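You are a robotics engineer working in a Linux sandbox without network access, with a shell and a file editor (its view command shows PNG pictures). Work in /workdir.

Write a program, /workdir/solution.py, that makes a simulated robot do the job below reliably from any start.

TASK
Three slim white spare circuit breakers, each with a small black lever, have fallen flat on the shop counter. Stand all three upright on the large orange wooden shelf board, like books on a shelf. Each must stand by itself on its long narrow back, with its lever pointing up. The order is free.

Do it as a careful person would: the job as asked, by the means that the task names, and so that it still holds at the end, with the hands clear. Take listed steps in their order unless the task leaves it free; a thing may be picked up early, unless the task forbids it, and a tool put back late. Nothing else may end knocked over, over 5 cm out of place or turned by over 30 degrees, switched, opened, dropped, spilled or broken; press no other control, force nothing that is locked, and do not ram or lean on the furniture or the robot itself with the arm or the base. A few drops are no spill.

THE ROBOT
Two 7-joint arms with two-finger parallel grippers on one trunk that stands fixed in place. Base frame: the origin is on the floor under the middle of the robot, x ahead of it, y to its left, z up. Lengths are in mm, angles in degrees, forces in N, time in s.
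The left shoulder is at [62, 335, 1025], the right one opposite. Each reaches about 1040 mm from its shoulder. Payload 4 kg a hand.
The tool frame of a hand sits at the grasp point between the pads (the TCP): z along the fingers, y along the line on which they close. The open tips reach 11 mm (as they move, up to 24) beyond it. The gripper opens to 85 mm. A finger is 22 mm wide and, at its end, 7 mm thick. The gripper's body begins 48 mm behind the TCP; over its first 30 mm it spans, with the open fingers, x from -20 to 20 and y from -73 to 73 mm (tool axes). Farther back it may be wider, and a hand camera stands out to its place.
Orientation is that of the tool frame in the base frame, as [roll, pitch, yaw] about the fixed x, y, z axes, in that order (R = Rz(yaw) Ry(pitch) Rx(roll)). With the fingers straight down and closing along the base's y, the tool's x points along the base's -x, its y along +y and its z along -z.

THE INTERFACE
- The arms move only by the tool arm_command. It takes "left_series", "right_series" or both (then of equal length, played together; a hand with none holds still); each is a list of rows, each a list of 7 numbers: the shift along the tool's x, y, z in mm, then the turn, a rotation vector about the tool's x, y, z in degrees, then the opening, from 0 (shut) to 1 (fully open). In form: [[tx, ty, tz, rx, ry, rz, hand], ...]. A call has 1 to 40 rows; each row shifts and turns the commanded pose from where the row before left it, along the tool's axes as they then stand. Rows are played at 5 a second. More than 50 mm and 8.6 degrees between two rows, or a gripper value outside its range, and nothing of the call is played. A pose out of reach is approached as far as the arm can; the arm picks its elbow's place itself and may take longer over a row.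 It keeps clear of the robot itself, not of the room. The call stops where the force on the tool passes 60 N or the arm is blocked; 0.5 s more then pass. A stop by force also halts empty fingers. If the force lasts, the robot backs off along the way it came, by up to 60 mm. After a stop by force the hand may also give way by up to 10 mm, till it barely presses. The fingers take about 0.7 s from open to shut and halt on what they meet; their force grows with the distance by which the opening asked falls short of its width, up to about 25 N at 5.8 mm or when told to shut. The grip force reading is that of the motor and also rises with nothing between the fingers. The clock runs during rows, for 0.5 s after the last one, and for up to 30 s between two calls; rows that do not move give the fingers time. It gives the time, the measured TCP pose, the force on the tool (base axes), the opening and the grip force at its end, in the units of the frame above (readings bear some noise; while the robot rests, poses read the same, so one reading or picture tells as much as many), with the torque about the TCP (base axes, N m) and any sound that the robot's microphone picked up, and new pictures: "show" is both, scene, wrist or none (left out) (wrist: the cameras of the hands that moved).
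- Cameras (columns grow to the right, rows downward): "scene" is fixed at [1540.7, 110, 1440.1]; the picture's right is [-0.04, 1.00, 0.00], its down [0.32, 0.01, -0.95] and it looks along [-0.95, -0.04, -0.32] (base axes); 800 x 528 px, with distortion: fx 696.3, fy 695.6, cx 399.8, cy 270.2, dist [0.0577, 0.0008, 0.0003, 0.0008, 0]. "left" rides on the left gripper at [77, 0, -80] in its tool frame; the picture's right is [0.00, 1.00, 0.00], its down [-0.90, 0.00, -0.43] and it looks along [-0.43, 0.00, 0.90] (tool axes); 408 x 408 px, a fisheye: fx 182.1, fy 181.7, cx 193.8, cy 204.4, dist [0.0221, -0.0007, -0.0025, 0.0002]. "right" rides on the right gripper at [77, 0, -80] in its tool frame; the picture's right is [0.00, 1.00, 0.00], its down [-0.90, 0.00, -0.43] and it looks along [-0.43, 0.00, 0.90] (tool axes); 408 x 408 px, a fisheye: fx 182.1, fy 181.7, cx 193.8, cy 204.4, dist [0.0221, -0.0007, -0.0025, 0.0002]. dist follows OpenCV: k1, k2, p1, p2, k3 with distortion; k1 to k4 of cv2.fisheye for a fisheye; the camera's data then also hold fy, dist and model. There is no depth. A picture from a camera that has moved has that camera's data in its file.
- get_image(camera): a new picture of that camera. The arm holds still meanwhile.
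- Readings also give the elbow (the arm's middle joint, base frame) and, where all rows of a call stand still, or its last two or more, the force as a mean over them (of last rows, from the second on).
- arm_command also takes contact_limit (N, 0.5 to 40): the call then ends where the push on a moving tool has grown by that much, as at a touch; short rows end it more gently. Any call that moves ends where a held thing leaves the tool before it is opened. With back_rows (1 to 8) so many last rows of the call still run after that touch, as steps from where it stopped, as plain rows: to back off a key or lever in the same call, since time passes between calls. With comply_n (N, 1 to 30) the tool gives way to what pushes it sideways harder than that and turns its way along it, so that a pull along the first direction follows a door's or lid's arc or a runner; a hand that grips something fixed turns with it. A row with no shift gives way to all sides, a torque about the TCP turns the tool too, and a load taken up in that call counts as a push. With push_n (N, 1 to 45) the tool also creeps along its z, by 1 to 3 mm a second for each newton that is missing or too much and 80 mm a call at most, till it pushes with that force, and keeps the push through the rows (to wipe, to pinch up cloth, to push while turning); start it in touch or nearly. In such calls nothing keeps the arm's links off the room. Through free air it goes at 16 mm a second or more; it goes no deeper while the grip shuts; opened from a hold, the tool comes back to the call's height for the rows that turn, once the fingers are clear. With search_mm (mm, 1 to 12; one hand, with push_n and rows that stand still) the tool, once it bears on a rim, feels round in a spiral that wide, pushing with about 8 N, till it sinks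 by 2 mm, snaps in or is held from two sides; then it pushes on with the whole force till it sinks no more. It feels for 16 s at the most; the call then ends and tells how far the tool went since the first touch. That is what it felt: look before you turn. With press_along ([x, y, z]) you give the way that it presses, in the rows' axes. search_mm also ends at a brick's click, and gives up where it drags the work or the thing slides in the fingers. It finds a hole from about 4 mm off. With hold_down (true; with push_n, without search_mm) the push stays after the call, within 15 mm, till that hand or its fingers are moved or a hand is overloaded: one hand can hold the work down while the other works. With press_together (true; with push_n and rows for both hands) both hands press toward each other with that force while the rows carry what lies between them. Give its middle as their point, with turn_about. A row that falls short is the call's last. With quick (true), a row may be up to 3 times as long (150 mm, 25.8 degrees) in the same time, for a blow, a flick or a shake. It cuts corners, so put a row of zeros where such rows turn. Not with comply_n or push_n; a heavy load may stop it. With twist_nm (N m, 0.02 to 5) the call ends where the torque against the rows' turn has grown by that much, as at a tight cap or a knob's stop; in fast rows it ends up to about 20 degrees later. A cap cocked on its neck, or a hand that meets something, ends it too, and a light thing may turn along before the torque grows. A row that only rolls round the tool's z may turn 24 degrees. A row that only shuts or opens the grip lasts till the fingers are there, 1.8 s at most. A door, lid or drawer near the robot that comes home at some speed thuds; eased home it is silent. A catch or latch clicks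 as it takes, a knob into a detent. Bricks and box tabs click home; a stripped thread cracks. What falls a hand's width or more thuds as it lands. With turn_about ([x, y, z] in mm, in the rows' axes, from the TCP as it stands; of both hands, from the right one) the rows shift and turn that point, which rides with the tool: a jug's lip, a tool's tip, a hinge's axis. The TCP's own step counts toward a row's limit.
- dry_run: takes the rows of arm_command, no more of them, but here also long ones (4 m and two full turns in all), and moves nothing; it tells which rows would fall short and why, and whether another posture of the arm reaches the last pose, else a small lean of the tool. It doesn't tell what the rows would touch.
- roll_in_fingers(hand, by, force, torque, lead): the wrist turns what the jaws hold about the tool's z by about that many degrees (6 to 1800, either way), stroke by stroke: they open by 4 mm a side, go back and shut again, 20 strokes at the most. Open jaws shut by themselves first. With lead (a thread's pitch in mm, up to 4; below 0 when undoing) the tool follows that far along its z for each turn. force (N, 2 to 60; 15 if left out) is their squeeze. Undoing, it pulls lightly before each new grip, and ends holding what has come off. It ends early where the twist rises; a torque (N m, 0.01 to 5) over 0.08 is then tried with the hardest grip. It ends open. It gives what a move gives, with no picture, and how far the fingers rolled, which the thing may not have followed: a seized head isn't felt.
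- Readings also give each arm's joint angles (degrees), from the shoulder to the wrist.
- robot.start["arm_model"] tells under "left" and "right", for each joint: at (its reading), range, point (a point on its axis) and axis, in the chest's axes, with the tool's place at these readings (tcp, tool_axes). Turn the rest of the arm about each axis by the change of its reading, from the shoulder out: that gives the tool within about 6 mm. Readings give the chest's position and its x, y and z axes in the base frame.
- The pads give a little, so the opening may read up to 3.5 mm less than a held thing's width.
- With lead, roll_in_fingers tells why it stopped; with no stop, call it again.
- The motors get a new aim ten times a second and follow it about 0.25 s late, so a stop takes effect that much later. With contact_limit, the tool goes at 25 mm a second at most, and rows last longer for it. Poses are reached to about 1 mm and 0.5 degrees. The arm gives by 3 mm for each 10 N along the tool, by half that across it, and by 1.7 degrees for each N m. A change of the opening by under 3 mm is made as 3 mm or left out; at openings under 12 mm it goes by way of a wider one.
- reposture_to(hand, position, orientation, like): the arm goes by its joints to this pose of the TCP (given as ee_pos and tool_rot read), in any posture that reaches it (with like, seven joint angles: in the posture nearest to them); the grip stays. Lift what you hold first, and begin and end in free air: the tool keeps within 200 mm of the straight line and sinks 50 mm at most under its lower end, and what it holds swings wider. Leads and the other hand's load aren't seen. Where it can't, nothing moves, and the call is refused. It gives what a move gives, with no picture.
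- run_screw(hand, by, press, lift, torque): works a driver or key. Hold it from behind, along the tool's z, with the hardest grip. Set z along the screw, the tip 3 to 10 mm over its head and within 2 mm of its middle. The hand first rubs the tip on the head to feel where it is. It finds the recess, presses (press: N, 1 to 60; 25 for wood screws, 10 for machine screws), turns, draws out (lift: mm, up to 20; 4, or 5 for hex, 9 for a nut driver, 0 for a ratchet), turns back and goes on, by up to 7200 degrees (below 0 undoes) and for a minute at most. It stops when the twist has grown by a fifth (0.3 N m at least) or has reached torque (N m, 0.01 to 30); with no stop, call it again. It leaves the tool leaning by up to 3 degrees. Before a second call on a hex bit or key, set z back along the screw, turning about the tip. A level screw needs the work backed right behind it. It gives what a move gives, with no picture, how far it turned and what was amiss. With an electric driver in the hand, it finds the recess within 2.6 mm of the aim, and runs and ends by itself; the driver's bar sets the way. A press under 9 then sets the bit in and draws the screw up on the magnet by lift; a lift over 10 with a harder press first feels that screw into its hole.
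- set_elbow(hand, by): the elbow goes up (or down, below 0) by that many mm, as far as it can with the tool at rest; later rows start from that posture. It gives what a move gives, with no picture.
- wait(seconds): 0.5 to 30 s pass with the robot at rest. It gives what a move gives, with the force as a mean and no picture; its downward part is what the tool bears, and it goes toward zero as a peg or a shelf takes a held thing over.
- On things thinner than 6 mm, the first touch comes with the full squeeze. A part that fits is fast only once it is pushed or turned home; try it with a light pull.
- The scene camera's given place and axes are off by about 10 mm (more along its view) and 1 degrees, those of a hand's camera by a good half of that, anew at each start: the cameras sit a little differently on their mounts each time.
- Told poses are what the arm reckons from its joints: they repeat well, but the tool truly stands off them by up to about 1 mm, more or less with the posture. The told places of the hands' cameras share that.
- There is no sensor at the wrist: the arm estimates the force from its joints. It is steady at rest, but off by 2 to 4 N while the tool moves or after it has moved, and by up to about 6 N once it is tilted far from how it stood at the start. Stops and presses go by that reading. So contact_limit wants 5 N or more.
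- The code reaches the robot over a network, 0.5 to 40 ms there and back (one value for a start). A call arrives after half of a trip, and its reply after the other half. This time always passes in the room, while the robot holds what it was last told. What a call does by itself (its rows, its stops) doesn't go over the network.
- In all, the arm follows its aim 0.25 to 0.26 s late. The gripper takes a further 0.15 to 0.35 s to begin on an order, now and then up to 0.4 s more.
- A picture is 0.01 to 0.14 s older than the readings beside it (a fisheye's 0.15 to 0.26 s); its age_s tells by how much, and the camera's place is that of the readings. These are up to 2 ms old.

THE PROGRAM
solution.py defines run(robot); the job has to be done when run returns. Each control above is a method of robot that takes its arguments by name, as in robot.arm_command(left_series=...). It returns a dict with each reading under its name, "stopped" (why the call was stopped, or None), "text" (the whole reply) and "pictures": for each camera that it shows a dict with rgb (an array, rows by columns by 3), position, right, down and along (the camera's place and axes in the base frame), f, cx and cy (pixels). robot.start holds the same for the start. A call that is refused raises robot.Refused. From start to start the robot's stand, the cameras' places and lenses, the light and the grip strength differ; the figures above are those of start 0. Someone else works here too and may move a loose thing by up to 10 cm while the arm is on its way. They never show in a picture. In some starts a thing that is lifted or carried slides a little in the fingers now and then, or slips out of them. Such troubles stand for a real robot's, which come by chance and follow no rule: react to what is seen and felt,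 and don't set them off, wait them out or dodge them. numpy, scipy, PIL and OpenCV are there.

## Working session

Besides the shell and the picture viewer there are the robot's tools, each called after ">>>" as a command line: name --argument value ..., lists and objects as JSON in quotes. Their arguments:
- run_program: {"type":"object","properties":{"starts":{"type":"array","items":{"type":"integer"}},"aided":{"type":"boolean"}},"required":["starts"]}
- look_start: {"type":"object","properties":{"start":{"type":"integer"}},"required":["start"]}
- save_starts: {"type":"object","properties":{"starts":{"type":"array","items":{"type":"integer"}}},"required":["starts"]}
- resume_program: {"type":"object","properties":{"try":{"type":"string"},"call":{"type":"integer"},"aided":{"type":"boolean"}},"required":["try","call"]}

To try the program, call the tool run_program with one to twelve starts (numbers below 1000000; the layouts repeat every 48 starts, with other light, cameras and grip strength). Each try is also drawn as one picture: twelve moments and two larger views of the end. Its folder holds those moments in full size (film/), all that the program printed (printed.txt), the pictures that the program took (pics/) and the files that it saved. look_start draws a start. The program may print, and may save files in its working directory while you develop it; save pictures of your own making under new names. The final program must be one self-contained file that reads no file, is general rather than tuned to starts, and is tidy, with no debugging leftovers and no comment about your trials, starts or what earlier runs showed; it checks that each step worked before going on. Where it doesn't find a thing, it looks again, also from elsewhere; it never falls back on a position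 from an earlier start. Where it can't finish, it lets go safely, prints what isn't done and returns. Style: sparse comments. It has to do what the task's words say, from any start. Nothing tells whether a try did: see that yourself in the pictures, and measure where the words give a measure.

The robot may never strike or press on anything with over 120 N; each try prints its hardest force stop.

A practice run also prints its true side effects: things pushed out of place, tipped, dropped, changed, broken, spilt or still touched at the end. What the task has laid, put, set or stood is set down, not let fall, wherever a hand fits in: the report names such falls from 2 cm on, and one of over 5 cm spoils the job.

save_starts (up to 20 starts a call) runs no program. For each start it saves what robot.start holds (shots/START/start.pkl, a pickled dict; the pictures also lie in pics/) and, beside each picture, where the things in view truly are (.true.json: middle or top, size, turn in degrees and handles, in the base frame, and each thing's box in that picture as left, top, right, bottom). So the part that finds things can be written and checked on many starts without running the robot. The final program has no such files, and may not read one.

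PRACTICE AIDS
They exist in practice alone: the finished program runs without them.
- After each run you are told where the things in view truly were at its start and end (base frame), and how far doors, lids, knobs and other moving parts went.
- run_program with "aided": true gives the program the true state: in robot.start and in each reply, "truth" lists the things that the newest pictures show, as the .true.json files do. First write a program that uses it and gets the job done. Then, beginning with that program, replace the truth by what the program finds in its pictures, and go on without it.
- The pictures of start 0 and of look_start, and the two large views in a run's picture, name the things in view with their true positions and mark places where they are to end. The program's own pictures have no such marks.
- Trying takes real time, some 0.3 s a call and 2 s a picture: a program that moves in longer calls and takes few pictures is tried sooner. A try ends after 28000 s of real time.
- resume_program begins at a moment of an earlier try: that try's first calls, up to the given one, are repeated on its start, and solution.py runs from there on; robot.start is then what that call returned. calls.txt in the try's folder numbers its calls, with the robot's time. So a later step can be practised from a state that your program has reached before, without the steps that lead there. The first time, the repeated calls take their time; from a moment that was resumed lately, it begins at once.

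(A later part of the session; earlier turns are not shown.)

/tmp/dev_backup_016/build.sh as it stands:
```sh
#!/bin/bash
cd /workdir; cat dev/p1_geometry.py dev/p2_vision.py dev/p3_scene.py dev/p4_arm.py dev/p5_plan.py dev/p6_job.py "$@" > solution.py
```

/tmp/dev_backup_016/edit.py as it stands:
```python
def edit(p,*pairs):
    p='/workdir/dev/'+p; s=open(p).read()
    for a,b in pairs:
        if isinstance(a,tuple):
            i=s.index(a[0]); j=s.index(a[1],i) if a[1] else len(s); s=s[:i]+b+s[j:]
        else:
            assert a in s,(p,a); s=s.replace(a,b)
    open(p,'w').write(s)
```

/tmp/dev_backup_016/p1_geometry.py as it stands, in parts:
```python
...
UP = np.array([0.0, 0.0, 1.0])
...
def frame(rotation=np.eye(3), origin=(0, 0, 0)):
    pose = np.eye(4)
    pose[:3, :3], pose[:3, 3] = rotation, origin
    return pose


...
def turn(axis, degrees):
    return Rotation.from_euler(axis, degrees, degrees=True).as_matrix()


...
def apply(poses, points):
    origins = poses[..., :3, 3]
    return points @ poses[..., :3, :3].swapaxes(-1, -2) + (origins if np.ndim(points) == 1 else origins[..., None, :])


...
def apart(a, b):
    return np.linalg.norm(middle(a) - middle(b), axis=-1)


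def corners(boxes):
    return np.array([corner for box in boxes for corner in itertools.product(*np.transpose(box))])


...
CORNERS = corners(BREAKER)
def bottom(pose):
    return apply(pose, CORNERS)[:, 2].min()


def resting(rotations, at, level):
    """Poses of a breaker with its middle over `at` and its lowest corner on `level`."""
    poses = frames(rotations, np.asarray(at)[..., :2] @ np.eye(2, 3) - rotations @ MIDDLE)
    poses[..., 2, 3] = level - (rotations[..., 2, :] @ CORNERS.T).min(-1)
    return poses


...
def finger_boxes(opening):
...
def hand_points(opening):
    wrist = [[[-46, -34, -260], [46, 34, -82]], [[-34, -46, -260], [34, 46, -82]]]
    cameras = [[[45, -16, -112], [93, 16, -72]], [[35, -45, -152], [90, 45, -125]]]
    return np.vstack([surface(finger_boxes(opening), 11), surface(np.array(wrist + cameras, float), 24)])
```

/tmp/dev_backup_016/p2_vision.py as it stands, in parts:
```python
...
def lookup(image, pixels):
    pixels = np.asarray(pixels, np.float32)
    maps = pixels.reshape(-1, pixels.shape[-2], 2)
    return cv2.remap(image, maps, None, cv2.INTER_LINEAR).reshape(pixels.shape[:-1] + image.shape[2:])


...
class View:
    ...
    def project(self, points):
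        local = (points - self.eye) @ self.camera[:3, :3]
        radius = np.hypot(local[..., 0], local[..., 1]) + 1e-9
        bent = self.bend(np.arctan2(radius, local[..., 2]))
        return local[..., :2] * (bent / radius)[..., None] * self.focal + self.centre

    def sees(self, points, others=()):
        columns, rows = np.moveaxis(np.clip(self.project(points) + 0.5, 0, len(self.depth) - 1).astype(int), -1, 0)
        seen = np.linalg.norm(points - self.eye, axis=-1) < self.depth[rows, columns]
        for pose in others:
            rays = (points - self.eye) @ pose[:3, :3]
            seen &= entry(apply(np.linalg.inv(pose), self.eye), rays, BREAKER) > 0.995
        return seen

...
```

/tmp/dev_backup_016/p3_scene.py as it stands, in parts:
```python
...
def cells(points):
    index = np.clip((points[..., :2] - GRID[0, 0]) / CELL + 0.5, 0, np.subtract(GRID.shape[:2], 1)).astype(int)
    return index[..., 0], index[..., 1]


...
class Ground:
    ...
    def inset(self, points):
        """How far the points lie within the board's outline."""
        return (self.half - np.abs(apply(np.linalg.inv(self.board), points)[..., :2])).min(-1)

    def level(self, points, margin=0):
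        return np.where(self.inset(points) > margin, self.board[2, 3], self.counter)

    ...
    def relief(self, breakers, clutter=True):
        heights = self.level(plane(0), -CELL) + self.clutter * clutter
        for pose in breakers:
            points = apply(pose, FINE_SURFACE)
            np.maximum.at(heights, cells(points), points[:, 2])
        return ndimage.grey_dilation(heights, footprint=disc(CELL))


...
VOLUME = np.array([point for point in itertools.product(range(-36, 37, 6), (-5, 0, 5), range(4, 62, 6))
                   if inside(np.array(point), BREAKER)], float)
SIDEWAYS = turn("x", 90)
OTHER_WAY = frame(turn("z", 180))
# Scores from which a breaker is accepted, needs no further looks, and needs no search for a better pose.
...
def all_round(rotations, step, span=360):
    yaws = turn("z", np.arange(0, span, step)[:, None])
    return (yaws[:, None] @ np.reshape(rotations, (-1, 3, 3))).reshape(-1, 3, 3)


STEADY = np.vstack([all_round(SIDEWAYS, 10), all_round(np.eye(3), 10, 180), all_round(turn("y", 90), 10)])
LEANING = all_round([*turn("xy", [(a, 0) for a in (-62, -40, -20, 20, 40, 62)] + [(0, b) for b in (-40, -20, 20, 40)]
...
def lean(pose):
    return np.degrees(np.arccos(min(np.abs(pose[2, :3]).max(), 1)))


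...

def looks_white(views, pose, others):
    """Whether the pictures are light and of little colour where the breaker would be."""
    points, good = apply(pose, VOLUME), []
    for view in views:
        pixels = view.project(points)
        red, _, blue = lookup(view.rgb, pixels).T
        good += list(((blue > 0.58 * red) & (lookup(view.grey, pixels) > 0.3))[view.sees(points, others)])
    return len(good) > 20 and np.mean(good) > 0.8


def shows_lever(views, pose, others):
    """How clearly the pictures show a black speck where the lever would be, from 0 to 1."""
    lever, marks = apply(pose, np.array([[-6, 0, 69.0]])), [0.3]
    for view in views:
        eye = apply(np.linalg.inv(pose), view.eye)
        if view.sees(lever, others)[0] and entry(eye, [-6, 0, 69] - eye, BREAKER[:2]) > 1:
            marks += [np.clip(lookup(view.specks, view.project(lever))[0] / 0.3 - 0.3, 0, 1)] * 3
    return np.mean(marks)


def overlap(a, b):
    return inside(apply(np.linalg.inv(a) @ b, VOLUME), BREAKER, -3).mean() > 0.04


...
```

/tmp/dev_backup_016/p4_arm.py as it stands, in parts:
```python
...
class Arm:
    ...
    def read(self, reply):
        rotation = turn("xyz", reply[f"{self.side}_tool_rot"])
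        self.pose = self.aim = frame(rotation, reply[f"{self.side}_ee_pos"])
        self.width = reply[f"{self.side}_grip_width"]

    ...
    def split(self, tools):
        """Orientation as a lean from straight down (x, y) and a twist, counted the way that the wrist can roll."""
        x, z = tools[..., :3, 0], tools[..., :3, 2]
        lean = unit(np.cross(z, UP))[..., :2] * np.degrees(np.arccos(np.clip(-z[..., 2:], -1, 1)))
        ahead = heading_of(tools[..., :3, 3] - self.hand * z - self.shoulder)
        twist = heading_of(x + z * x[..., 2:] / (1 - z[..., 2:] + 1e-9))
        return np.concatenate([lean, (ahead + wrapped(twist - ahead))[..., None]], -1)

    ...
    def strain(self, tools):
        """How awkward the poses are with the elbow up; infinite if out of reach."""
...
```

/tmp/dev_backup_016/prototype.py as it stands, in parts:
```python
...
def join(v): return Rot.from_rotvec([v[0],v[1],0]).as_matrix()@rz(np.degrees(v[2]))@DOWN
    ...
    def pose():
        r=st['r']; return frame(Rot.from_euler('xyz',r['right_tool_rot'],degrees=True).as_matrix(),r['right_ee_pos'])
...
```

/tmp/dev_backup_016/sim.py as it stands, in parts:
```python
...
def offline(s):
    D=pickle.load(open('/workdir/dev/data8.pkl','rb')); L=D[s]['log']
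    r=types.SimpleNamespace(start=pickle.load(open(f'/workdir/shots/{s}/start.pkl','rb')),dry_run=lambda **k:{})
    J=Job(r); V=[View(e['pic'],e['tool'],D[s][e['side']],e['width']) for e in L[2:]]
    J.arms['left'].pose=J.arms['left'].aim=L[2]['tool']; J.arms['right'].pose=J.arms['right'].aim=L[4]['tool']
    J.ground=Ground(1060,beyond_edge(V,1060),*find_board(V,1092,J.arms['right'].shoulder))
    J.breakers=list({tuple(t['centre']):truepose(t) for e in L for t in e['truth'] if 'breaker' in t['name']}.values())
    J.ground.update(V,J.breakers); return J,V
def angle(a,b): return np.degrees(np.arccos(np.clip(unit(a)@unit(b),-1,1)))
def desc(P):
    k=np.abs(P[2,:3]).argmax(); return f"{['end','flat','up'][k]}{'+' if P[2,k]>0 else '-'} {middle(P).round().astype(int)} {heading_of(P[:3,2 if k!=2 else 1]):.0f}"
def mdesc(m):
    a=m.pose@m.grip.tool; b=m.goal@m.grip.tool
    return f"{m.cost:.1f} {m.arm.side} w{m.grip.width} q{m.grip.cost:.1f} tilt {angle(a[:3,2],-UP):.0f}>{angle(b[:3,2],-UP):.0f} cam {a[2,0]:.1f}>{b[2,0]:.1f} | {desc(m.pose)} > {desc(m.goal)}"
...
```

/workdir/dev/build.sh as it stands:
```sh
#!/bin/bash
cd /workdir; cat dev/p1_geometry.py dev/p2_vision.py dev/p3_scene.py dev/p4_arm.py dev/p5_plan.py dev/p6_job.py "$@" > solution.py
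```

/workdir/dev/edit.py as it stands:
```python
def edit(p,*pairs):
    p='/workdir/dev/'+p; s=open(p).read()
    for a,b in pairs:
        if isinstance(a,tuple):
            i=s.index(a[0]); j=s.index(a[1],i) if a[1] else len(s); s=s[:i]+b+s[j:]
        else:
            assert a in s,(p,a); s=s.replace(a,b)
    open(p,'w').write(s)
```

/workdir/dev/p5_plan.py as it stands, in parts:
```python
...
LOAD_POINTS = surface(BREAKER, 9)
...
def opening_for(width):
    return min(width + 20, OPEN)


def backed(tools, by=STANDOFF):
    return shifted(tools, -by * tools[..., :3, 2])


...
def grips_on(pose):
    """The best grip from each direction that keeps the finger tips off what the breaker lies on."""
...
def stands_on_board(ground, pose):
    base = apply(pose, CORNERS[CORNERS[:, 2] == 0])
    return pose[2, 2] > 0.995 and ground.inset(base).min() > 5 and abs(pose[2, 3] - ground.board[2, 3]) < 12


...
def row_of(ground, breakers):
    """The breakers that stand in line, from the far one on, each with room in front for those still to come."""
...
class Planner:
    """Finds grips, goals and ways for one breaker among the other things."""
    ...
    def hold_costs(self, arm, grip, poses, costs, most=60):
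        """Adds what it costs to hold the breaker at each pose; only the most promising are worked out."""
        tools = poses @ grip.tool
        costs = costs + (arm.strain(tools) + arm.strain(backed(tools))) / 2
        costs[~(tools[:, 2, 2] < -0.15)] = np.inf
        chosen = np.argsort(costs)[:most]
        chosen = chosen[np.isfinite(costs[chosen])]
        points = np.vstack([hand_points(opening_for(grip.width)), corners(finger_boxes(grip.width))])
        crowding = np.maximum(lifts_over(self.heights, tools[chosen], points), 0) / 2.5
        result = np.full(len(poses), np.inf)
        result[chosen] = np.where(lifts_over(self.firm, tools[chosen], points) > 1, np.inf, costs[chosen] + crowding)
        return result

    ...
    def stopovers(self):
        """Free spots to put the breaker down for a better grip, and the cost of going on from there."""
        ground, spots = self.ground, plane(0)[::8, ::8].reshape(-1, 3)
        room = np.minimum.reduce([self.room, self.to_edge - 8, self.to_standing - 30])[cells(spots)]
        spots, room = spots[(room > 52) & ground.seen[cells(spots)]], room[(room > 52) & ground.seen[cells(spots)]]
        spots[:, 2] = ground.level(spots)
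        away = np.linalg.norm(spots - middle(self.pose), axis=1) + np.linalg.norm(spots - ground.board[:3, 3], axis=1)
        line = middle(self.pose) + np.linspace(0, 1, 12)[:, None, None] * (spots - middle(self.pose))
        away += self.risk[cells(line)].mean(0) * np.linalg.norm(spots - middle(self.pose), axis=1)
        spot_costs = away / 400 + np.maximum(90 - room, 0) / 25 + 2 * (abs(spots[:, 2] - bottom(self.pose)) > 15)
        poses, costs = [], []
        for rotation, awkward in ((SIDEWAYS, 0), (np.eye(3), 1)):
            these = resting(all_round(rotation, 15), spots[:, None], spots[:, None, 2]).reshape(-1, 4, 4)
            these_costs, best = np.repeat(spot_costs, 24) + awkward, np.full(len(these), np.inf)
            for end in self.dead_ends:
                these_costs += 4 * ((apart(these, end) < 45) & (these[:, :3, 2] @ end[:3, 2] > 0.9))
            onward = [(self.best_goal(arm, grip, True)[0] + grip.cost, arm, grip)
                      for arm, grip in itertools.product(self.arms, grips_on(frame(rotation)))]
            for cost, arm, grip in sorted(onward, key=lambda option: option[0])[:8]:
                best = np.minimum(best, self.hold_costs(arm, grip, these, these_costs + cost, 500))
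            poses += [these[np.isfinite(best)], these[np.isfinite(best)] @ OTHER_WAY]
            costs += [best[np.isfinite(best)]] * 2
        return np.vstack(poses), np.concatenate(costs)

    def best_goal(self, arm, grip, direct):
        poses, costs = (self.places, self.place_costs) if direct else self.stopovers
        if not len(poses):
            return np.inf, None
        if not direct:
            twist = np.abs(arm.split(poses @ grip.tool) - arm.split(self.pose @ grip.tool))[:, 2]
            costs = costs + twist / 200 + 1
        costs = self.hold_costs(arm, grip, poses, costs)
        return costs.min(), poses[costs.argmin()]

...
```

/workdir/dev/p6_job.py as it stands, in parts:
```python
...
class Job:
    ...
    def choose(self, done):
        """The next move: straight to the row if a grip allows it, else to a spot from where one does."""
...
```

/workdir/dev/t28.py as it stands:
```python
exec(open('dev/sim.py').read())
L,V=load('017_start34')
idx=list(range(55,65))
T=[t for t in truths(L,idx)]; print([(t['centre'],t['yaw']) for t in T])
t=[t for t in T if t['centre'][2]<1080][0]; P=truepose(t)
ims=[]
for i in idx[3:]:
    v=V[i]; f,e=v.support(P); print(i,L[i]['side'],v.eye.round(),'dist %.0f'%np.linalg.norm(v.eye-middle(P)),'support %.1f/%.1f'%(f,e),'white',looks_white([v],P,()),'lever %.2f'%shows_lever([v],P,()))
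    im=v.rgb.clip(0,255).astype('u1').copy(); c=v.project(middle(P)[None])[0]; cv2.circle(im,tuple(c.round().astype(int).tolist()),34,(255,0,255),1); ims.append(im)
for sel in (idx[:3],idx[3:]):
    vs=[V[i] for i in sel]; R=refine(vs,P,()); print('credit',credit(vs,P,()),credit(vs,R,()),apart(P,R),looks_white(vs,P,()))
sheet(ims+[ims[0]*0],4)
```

View /workdir/view/a.png

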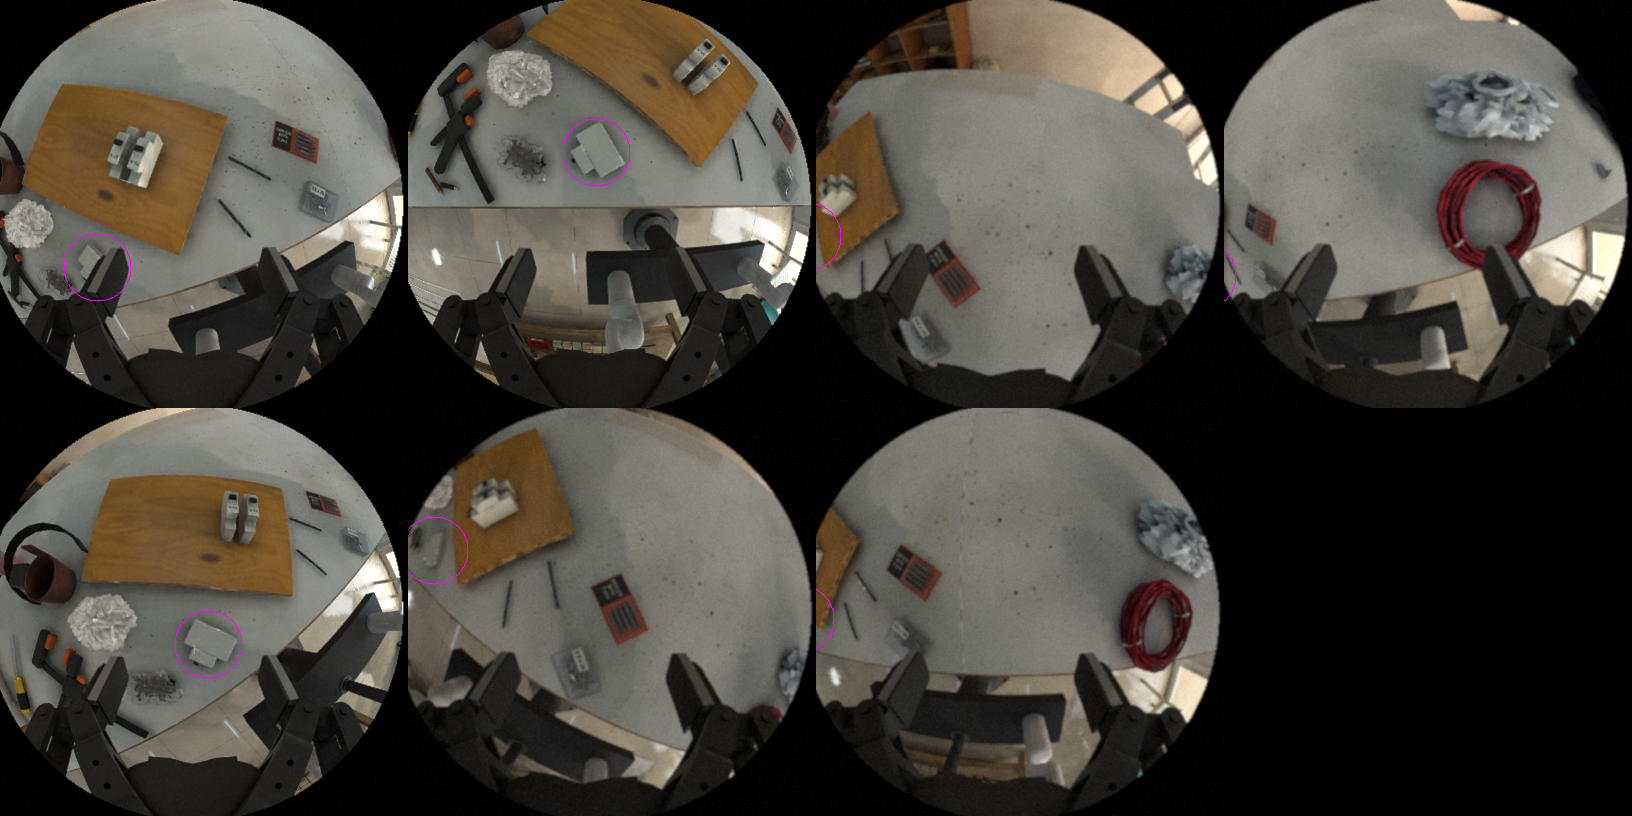

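```bash
cd /workdir && cat > /tmp/e.py <<'EOF'
exec(open('/workdir/dev/edit.py').read())
edit('p3_scene.py',
(('def looks_white','def shows_lever'),'''def looks_white(views, pose, others):
    """Whether the pictures, the nearest above all, are light and of little colour where the breaker would be."""
    points, good, weights = apply(pose, VOLUME), [], []
    for view in views:
        pixels, seen = view.project(points), view.sees(points, others)
        red, _, blue = lookup(view.rgb, pixels).T
        good += list(((blue > 0.58 * red) & (lookup(view.grey, pixels) > 0.3))[seen])
        weights += list(np.linalg.norm(points[seen] - view.eye, axis=1) ** -4)
    return len(good) > 20 and np.average(good, weights=weights) > 0.8


'''),
('''SIDEWAYS = turn("x", 90)
''','''SIDEWAYS, ON_END = turn("x", 90), turn("y", 90)
'''),
('all_round(turn("y", 90), 10)','all_round(ON_END, 10)'))
edit('p5_plan.py',
('((SIDEWAYS, 0), (np.eye(3), 1))','((SIDEWAYS, 0), (np.eye(3), 1), (ON_END, 3))'))
EOF
python /tmp/e.py && dev/build.sh && cat dev/t17.py dev/t26.py; cat > dev/t29.py <<'EOF'
exec(open('dev/sim.py').read())
rng=np.random.default_rng(int(sys.argv[1]))
J,V=offline(3); base=list(J.breakers)
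row=[J.ground.board@frame(turn('z',90),[-J.ground.half[0]+66+32*k,0,0]) for k in (2,1)]
cases=[(132,(783,2),-47),(132,(810,26),-40)]+[(t,p,rng.uniform(-180,180)) for t in (132,132,-132,166,-154,90) for p in [[(790,20),(720,-120),(740,40),(690,190),(620,-230)][rng.integers(5)]]]
for t,p,h in cases:
    P=resting(turn('z',h)@turn('y',t),np.r_[p,0.],J.ground.level(np.r_[p,0.]))
    on=J.ground.inset(np.r_[p,0.])>0
    J.breakers=(row[:1] if on else row)+[P]; J.failures=[]; J.dead_ends=[]; print('case',t,p,'%.0f'%h)
    for k in range(5):
        done=row_of(J.ground,J.breakers)
        if len(done)==len(J.breakers): print('   done'); break
        t0=time.time(); m=J.choose(done)
        if m is None: print('   NO MOVE'); break
        print('  ',mdesc(m),'%.1fs'%(time.time()-t0))
        if m.grip.width==0: J.failures.append(m)
        elif not stands_on_board(J.ground,m.goal): J.dead_ends.append(m.pose)
        J.breakers=[b for b in J.breakers if not overlap(b,m.pose)]+[m.goal]
EOF
(python dev/t28.py | tail -2; python dev/t29.py 0) & python dev/t29.py 1 > /tmp/o1; wait; cat /tmp/o1
```

```text
exec(open('dev/sim.py').read())
J,V=offline(0); G=J.ground
def up(depth,aside=0): return G.board@frame(turn('z',90),[depth-G.half[0],aside,0])
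def flat(x,y,h,z=1060,sign=1):
    H=turn('z',h)[:,0]; return resting(np.c_[np.cross(sign*UP,H),sign*UP,H],np.array([x,y,0.]),z)
row=[up(130),up(98)]; ims=[]
edge=resting(turn('z',80)@turn('y',-30)@turn('z',-80)@flat(0,0,80)[:3,:3],np.array([750,50,0.]),1060)
for B in [flat(823,53,11),flat(840,80,50),flat(830,70,140),flat(860,100,-40),flat(624,20,78),flat(634,90,100),flat(725,27,-164),edge,flat(760,10,20),flat(690,190,-130,1092),flat(770,180,50,1092),flat(700,-130,80),flat(520,-200,30),flat(640,-420,-90),up(9)]:
    J.breakers=row+[B]; print('case',desc(B))
    for k in range(4):
        done=row_of(G,J.breakers)
        if len(done)==3: break
        t0=time.time(); m=J.choose(done); t1=time.time()
        if m is None: print('   no move'); break
        P=m.planner.carry(m.arm,m.grip,m.pose@m.grip.tool,m.goal)@np.linalg.inv(m.grip.tool) if m.grip.width else np.array([shifted(m.pose,t*(m.goal-m.pose)[:3,3]) for t in np.linspace(0,1,9)])
        print('  ',mdesc(m),'%.0fs'%(t1-t0))
        if k==0: im=mapim(J,[middle(P)]).copy(); paths=[]; b0=list(J.breakers)
        paths.append(middle(P))
        J.breakers=[b for b in J.breakers if not overlap(b,m.pose)]+[m.goal]
    J.breakers=b0; ims.append(mapim(J,paths))
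sheet(ims,5)
exec(open('dev/sim.py').read())
cv2.setNumThreads(1)
files=sorted(glob.glob('dev/set*.pkl')); cases=[c for f in files for c in pickle.load(open(f,'rb'))][int(sys.argv[1])::2]
b3=best_three; S=[]
def best_three(views,pool):
    f,s=b3(views,pool); S.append((s,len(pool),pool)); return f,s
for c in cases:
    V=[View(p,t,m,85) for p,t,m in c['views']]; G=Ground(c['ground'][0],beyond_edge(V,c['ground'][0]),*c['ground'][1:])
    cen=lambda P: apply(P,np.array([0,0,36.])); t=c['truth']; S.clear()
    E=[p for p in c['found'] if np.linalg.norm(cen(p)-t['centre'])>20][:2]
    t0=time.time(); F,clear=find_breakers(V,G,E); dt=time.time()-t0
    err=[min(np.linalg.norm(cen(p)-a['centre']) for a in c['all']) for p in F]
    far=[credit(V,p,F)+fav for p,fav in S[-1][2] if not any(overlap(p,f) for f in F)]
    print(c['name'][4:],len(V),'t%d z%d'%(t['tilt'],t['centre'][2]),np.round(S[-1][0],2),'stages',len(S),'err',np.round(err),'4th %.2f'%max(far,default=0),clear,'%.0fs'%dt,flush=True)
credit 0.6061734900821539 0.6126668317476387 1.2815680032108479 True
credit 0.7323131758510654 0.7350080678775603 0.5036681330449554 True
case 132 (783, 2) -47
   NO MOVE
case 132 (810, 26) -40
   NO MOVE
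case 132 (620, -230) -83
   32.5 left w18 q0.7 tilt 78>60 cam 1.0>-0.9 | end- [ 620 -230 1100] -83 > end+ [ 522  336 1100] 75 2.0s
   8.3 left w18 q0.7 tilt 15>75 cam -0.3>1.0 | end+ [ 522  336 1100] 75 > up+ [ 642  203 1122] -130 0.2s
   done
case 132 (690, 190) -165
   3.5 left w18 q0.7 tilt 72>60 cam 1.0>-0.9 | end- [ 690  190 1132] -165 > up+ [ 663  228 1122] 50 0.2s
   done
case -132 (790, 20) 113
   NO MOVE
case 166 (790, 20) 149
   15.5 left w18 q0.8 tilt 61>15 cam 0.9>-0.3 | up- [ 790   20 1099] -121 > end- [ 522  336 1100] 105 1.8s
   6.5 left w18 q0.7 tilt 30>60 cam -0.5>0.9 | end- [ 522  336 1100] 105 > up+ [ 642  203 1122] 50 0.3s
   done
case -154 (740, 40) 83
   18.4 right w18 q0.7 tilt 64>0 cam 0.9>-0.0 | up- [ 740   40 1101] 173 > end+ [ 570 -192 1100] 90 1.8s
   6.8 left w18 q0.7 tilt 45>45 cam -0.7>0.7 | end+ [ 570 -192 1100] 90 > up+ [ 642  203 1122] -130 0.2s
   done
case 90 (690, 190) 16
   13.0 left w18 q0.8 tilt 30>30 cam 0.5>0.5 | end- [ 690  190 1132] 16 > end- [ 522  336 1100] 90 2.1s
   6.8 left w18 q0.7 tilt 30>60 cam -0.5>0.9 | end- [ 522  336 1100] 90 > up+ [ 663  228 1122] 50 0.2s
   done
case 132 (783, 2) -47
   NO MOVE
case 132 (810, 26) -40
   NO MOVE
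case 132 (740, 40) 162
   10.2 left w65 q1.3 tilt 50>60 cam -0.4>0.9 | end- [ 740   40 1100] 162 > flat+ [ 810  -24 1069] -120 2.2s
   5.8 right w44 q1.3 tilt 45>45 cam -0.7>0.7 | flat+ [ 810  -24 1069] -120 > up+ [ 665  207 1122] -130 0.2s
   done
case 132 (740, 40) -128
   13.8 right w65 q1.3 tilt 50>60 cam -0.4>0.9 | end- [ 740   40 1100] -128 > flat- [ 810   24 1069] 150 2.1s
   5.4 left w44 q1.3 tilt 45>45 cam 0.7>-0.7 | flat- [ 810   24 1069] 150 > up+ [ 665  207 1122] 50 0.2s
   done
case -132 (620, -230) -68
   7.6 left w18 q0.7 tilt 72>60 cam 1.0>-0.9 | end+ [ 620 -230 1100] 112 > up+ [ 642  203 1122] -130 0.3s
   done
case 166 (620, -230) -28
   13.5 right w18 q0.7 tilt 44>60 cam 0.7>-0.9 | up- [ 620 -230 1099] 62 > end+ [ 570 -192 1100] 90 2.0s
   6.8 left w18 q0.7 tilt 45>45 cam -0.7>0.7 | end+ [ 570 -192 1100] 90 > up+ [ 642  203 1122] -130 0.2s
   done
case -154 (720, -120) -33
   14.2 right w18 q0.8 tilt 49>15 cam 0.8>-0.3 | up- [ 720 -120 1101] 57 > end+ [ 570 -216 1100] 90 1.9s
   6.9 left w18 q0.7 tilt 45>45 cam -0.7>0.7 | end+ [ 570 -216 1100] 90 > up+ [ 642  203 1122] -130 0.2s
   done
case 90 (620, -230) 18
   10.0 right w65 q1.2 tilt 30>60 cam -0.5>0.9 | end- [ 620 -230 1100] 18 > flat+ [ 642 -216 1069] -105 2.1s
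   5.3 right w44 q1.3 tilt 30>60 cam -0.5>0.9 | flat+ [ 642 -216 1069] -105 > up+ [ 665  207 1122] -130 0.3s
   done
```

```bash
cd /workdir && cat > /tmp/e.py <<'EOF'
exec(open('/workdir/dev/edit.py').read())
edit('p3_scene.py',
('''SIDEWAYS, ON_END = turn("x", 90), turn("y", 90)
''','''SIDEWAYS, ON_END, ON_CORNERS = turn("x", 90), turn("y", 90), turn("y", 132)
'''))
edit('p5_plan.py',
('(ON_END, 3))','(ON_END, 3), (ON_CORNERS, 6))'))
EOF
python /tmp/e.py && dev/build.sh && cat > dev/t30.py <<'EOF'
import os; os.environ['OMP_NUM_THREADS']='1'; os.environ['OPENBLAS_NUM_THREADS']='1'
exec(open('dev/sim.py').read())
cv2.setNumThreads(1)
seed=int(sys.argv[1]); rng=np.random.default_rng(seed)
J,V=offline([3,0][seed%2]); G=J.ground
row=[G.board@frame(turn('z',90),[-G.half[0]+66+32*k,0,0]) for k in (2,1)]
R={'flat':SIDEWAYS,'up':np.eye(3),'end':ON_END,'cor':ON_CORNERS,'166':turn('y',166),'-154':turn('y',-154)}
cases=[('cor',(783,2),-47),('cor',(810,26),-40),('cor',(790,20),-67),('cor',(620,-230),-83)] if seed==0 else []
H=G.relief(row); dx=G.board[0,3]-748
while len(cases)<int(sys.argv[2]):
    name=rng.choice(['flat','up','end','cor','cor','166']); p=(int(rng.uniform(560,830)+dx),int(rng.uniform(-280,220))); h=rng.uniform(-180,180)
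    P=resting(turn('z',h)@R[name],np.r_[p,0.],G.level(np.r_[p,0.]))
    if np.abs(H[cells(apply(P,LOAD_POINTS))]-bottom(P)).max()<1: cases.append((name,p,h))
for t,p,h in cases:
    P=resting(turn('z',h)@R[t],np.r_[p,0.],G.level(np.r_[p,0.]))
    J.breakers=row+[P]; J.failures=[]; J.dead_ends=[]; out=[]
    for k in range(6):
        done=row_of(J.ground,J.breakers)
        if len(done)==3: out.append('done'); break
        m=J.choose(done)
        if m is None: out.append('NO MOVE'); break
        out.append(f"{m.cost:.0f}{m.arm.side[0]}{m.grip.width}>{desc(m.goal).split()[0]}{'~' if lean(m.goal)>5 else ''}")
        if m.grip.width==0: J.failures.append(m)
        elif not stands_on_board(J.ground,m.goal): J.dead_ends.append(m.pose)
        J.breakers=[b for b in J.breakers if not overlap(b,m.pose)]+[m.goal]
    print(t,p,'%.0f'%h,' '.join(out),flush=True)
EOF
timeout 560 python dev/t30.py 0 90 > /tmp/o0 & timeout 560 python dev/t30.py 1 90 > /tmp/o1; wait; head -4 /tmp/o0; wc -l /tmp/o0 /tmp/o1; grep -hv 'done$' /tmp/o0 /tmp/o1; echo; grep -hE ' [2-9][0-9]+[lr]' /tmp/o0 /tmp/o1
```

```text
cor (783, 2) -47 23r80>end+~ 8l18>up+ done
cor (810, 26) -40 NO MOVE
cor (790, 20) -67 NO MOVE
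cor (620, -230) -83 23r80>end+~ 8l18>up+ done
  90 /tmp/o0
  90 /tmp/o1
 180 total
cor (810, 26) -40 NO MOVE
cor (790, 20) -67 NO MOVE
end (816, -49) 93 NO MOVE
cor (793, 70) -74 NO MOVE
166 (725, -243) -91 NO MOVE
cor (826, 138) 100 NO MOVE
cor (800, 35) -52 NO MOVE
166 (740, 167) -28 NO MOVE
166 (824, 99) 35 NO MOVE
166 (877, 99) -50 NO MOVE
cor (825, 55) 124 NO MOVE
end (791, 66) -121 NO MOVE
end (866, -105) 92 NO MOVE
166 (856, -22) -71 NO MOVE
end (830, -46) -82 NO MOVE
166 (870, -147) 77 NO MOVE
166 (851, -70) -85 NO MOVE

cor (783, 2) -47 23r80>end+~ 8l18>up+ done
cor (620, -230) -83 23r80>end+~ 8l18>up+ done
cor (785, -89) -63 22l18>end+ 7l18>up+ done
cor (771, -37) -28 20l18>end- 7l18>up+ done
166 (797, -236) 75 48r18>end+ 7l18>up+ done
cor (732, 57) 21 21r80>end-~ 8l18>up+ done
cor (717, -277) -86 23r80>end+~ 8l18>up+ done
cor (858, 64) 0 21r18>end+~ 8l18>up+ done
cor (854, -271) -71 23r80>end+~ 8l18>up+ done
cor (842, 86) 37 22r18>end-~ 8l18>up+ done
cor (628, -196) -80 23r80>end+~ 8l18>up+ done
cor (877, -77) -72 26l80>end-~ 8l18>up+ done
cor (754, -201) -81 25r80>end+~ 8l18>up+ done
```

```bash
cd /workdir && cat > dev/t31.py <<'EOF'
exec(open('dev/sim.py').read())
J,V=offline(3); G=J.ground
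row=[G.board@frame(turn('z',90),[-G.half[0]+66+32*k,0,0]) for k in (2,1)]
R={'flat':SIDEWAYS,'up':np.eye(3),'end':ON_END,'cor':ON_CORNERS,'166':turn('y',166),'-154':turn('y',-154)}
print(J.arms['left'].upper,J.arms['left'].fore,J.arms['left'].hand)
for t,p,h in [('end',(816,-49),93),('end',(791,66),-121),('cor',(810,26),-40),('cor',(790,20),-67),('166',(725,-243),-91)]:
    P=resting(turn('z',h)@R[t],np.r_[p,0.],G.level(np.r_[p,0.])); print(t,p,h)
    pl=Planner(G,list(J.arms.values()),P,row,row,[],[])
    for arm,g in itertools.product(pl.arms,grips_on(P)):
        T=P@g.tool; c=pl.hold_costs(arm,g,P[None],np.array([g.cost]))[0]
        if np.isfinite(c): print('   ',arm.side,g.width,'q%.1f take %.1f tilt %.0f cam %.1f'%(g.cost,c,angle(T[:3,2],-UP),T[2,0]),'goal %.1f'%pl.best_goal(arm,g,False)[0])
    print('   widths',collections.Counter(g.width for g in grips_on(P)))
EOF
python dev/t31.py
```

```text
420.74026429615697 314.39402029936895 309.50016155084637
end (816, -49) 93
    right 65 q0.6 take 10.1 tilt 75 cam 1.0 goal inf
    right 65 q0.7 take 0.7 tilt 60 cam 0.9 goal inf
    right 65 q0.8 take 9.9 tilt 45 cam -0.7 goal inf
    right 65 q0.8 take 0.8 tilt 45 cam 0.7 goal inf
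    right 45 q2.1 take 9.4 tilt 75 cam -1.0 goal inf
    right 45 q2.1 take 3.3 tilt 75 cam 1.0 goal inf
    right 45 q2.2 take 3.3 tilt 60 cam -0.9 goal inf
    right 45 q2.2 take 2.2 tilt 60 cam 0.9 goal inf
    right 45 q2.3 take 3.5 tilt 45 cam -0.7 goal inf
    right 45 q2.3 take 2.4 tilt 45 cam 0.7 goal inf
    left 65 q0.6 take 10.4 tilt 75 cam 1.0 goal inf
    left 65 q0.7 take 0.9 tilt 60 cam 0.9 goal inf
    left 65 q0.8 take 10.2 tilt 45 cam -0.7 goal inf
    left 65 q0.8 take 1.6 tilt 45 cam 0.7 goal inf
    left 45 q2.1 take 9.3 tilt 75 cam -1.0 goal inf
    left 45 q2.1 take 3.7 tilt 75 cam 1.0 goal inf
    left 45 q2.2 take 3.2 tilt 60 cam -0.9 goal inf
    left 45 q2.2 take 2.6 tilt 60 cam 0.9 goal inf
   widths Counter({65: 22, 18: 22, 45: 22})
end (791, 66) -121
    right 18 q0.7 take 1.2 tilt 45 cam 0.7 goal 5.4
    right 18 q0.7 take 1.9 tilt 45 cam -0.7 goal 4.7
    right 18 q0.7 take 0.7 tilt 60 cam 0.9 goal 5.8
    right 18 q0.7 take 1.3 tilt 60 cam -0.9 goal 5.3
    right 18 q0.7 take 4.1 tilt 75 cam 1.0 goal 7.3
    left 65 q1.2 take 1.5 tilt 30 cam 0.5 goal inf
    left 65 q0.8 take 0.8 tilt 45 cam 0.7 goal inf
    left 45 q2.3 take 2.3 tilt 45 cam 0.7 goal inf
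    left 45 q2.2 take 2.2 tilt 60 cam 0.9 goal inf
    left 45 q2.1 take 3.3 tilt 75 cam 1.0 goal inf
   widths Counter({65: 22, 18: 22, 45: 22})
cor (810, 26) -40
    right 65 q1.4 take 3.7 tilt 79 cam 0.7 goal inf
    right 45 q2.2 take 2.9 tilt 68 cam 0.6 goal inf
    right 45 q2.1 take 4.2 tilt 79 cam 0.7 goal inf
    left 18 q0.7 take 0.8 tilt 63 cam 0.9 goal inf
    left 18 q0.7 take 0.7 tilt 48 cam 0.7 goal inf
   widths Counter({18: 22, 45: 22, 80: 22, 65: 14})
cor (790, 20) -67
    right 65 q1.4 take 5.7 tilt 79 cam 0.7 goal inf
    right 45 q2.3 take 2.3 tilt 58 cam 0.5 goal inf
    right 45 q2.2 take 2.5 tilt 68 cam 0.6 goal inf
    right 45 q2.1 take 4.2 tilt 79 cam 0.7 goal inf
    right 45 q2.1 take 16.4 tilt 79 cam -0.7 goal inf
    left 65 q1.4 take 8.4 tilt 79 cam 0.7 goal inf
    left 18 q0.7 take 0.8 tilt 63 cam 0.9 goal inf
    left 18 q0.7 take 1.1 tilt 48 cam 0.7 goal inf
    left 45 q2.1 take 7.1 tilt 79 cam 0.7 goal inf
    left 45 q2.1 take 19.0 tilt 79 cam -0.7 goal inf
   widths Counter({18: 22, 45: 22, 80: 22, 65: 14})
166 (725, -243) -91
    right 80 q6.4 take 7.8 tilt 75 cam 0.9 goal inf
    right 80 q6.4 take 6.4 tilt 61 cam 0.8 goal inf
    right 80 q6.4 take 6.4 tilt 47 cam 0.7 goal inf
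    right 80 q6.3 take 6.3 tilt 33 cam 0.5 goal inf
    left 80 q6.4 take 11.0 tilt 75 cam 0.9 goal inf
    left 80 q6.4 take 9.3 tilt 61 cam 0.8 goal inf
   widths Counter({18: 22, 80: 22})
```

```bash
cd /workdir && cat > /tmp/e.py <<'EOF'
exec(open('/workdir/dev/edit.py').read())
edit('p5_plan.py',
(('        tools = poses @ grip.tool\n        costs = costs + (arm.strain','        chosen = np.argsort(costs)[:most]'),
'''        tools, fingers, rise = poses @ grip.tool, corners(finger_boxes(grip.width)), poses[:, 2, :3]
        dipping = (rise @ apply(grip.tool, fingers).T).min(1) < (rise @ CORNERS.T).min(1) - 1
        costs = np.where((tools[:, 2, 2] < -0.15) & ~dipping, costs, np.inf)
        usable = np.isfinite(costs)
        costs[usable] += (arm.strain(tools[usable]) + arm.strain(backed(tools[usable]))) / 2
'''),
('''        points = np.vstack([hand_points(opening_for(grip.width)), corners(finger_boxes(grip.width))])
''','''        points = np.vstack([hand_points(opening_for(grip.width)), fingers])
'''),
(('        poses, costs = [], []\n','    def best_goal'),
'''        poses, costs = self.places, self.place_costs
        balanced = abs(self.pose[2, 1]) < 0.7 and self.pose[2, 2] < 0.7
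        for rotation, awkward in [(SIDEWAYS, 0), (np.eye(3), 1)] + [(ON_END, 3), (ON_CORNERS, 4)] * balanced:
            these = resting(all_round(rotation, 15), spots[:, None], spots[:, None, 2]).reshape(-1, 4, 4)
            these_costs, best = np.repeat(spot_costs, 24) + awkward, np.full(len(these), np.inf)
            for end in self.dead_ends:
                these_costs += 4 * ((apart(these, end) < 45) & (these[:, :3, 2] @ end[:3, 2] > 0.9))
            goals = (poses, costs) if balanced else (self.places, self.place_costs)
            onward = [(self.hold_costs(arm, grip, *goals).min(initial=np.inf) + grip.cost, arm, grip)
                      for arm, grip in itertools.product(self.arms, grips_on(frame(rotation)))]
            for cost, arm, grip in sorted(onward, key=lambda option: option[0])[:24 if balanced else 8]:
                best = np.minimum(best, self.hold_costs(arm, grip, these, these_costs + cost, 500))
            good = np.isfinite(best)
            poses = np.vstack([poses, these[good], these[good] @ OTHER_WAY])
            costs = np.r_[costs, best[good], best[good]]
        return poses[len(self.places):], costs[len(self.places):]

'''))
EOF
python /tmp/e.py && sed -i 's/\* balanced:/* bool(balanced):/' dev/p5_plan.py && dev/build.sh && sed -i 's/out.append(f"{m.cost:.0f}/out.append(f"[{time.time()-t0:.0f}s]{m.cost:.0f}/; s/        m=J.choose(done)/        t0=time.time(); m=J.choose(done)/' dev/t30.py
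timeout 570 python dev/t30.py 0 90 > /tmp/o0 & timeout 570 python dev/t30.py 1 90 > /tmp/o1; wait; head -12 /tmp/o0; wc -l /tmp/o0 /tmp/o1; grep -hv 'done$' /tmp/o0 /tmp/o1; echo; grep -hE '\][2-9][0-9]+[lr]|[lr]80' /tmp/o0 /tmp/o1
```

```text
cor (783, 2) -47 [9s]16r45>end- [7s]10r65>flat- [0s]5l44>up+ done
cor (810, 26) -40 [7s]17r45>end- [8s]10r65>flat- [0s]5l44>up+ done
cor (790, 20) -67 [8s]16r45>end- [8s]10r18>up+ [0s]5r44>up+ done
cor (620, -230) -83 [8s]15r65>end- [8s]9r18>up+ [0s]5r44>up+ done
166 (633, -259) -174 [7s]14r18>end- [0s]7l18>up+ done
cor (780, 176) 38 [8s]11l45>end- [0s]3l18>up+ done
flat (741, 43) 42 [2s]13l44>flat+ [0s]5l44>up+ done
end (691, 164) 156 [7s]11r65>end- [0s]7l18>up+ done
cor (621, 31) -150 [8s]11r65>flat- [0s]5l44>up+ done
end (773, -160) 136 [0s]8l18>up+ done
166 (775, -164) -161 [7s]14r18>end- [0s]7l18>up+ done
end (669, -180) -147 [8s]10r65>flat- [0s]5l44>up+ done
  90 /tmp/o0
  90 /tmp/o1
 180 total
166 (725, -243) -91 NO MOVE
166 (740, 167) -28 NO MOVE
166 (824, 99) 35 NO MOVE
166 (877, 99) -50 NO MOVE
166 (856, -22) -71 NO MOVE
166 (870, -147) 77 NO MOVE
166 (851, -70) -85 NO MOVE

166 (797, -236) 75 [7s]48r18>end+ [0s]7l18>up+ done
cor (732, 57) 21 [8s]18l80>end+~ [9s]11r18>up+ [0s]5l44>up+ done
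cor (858, 64) 0 [7s]20l18>end-~ [7s]12l65>flat+ [0s]5l44>up+ done
cor (842, 86) 37 [7s]20r18>end-~ [7s]12l65>flat+ [0s]5r44>up+ done
```

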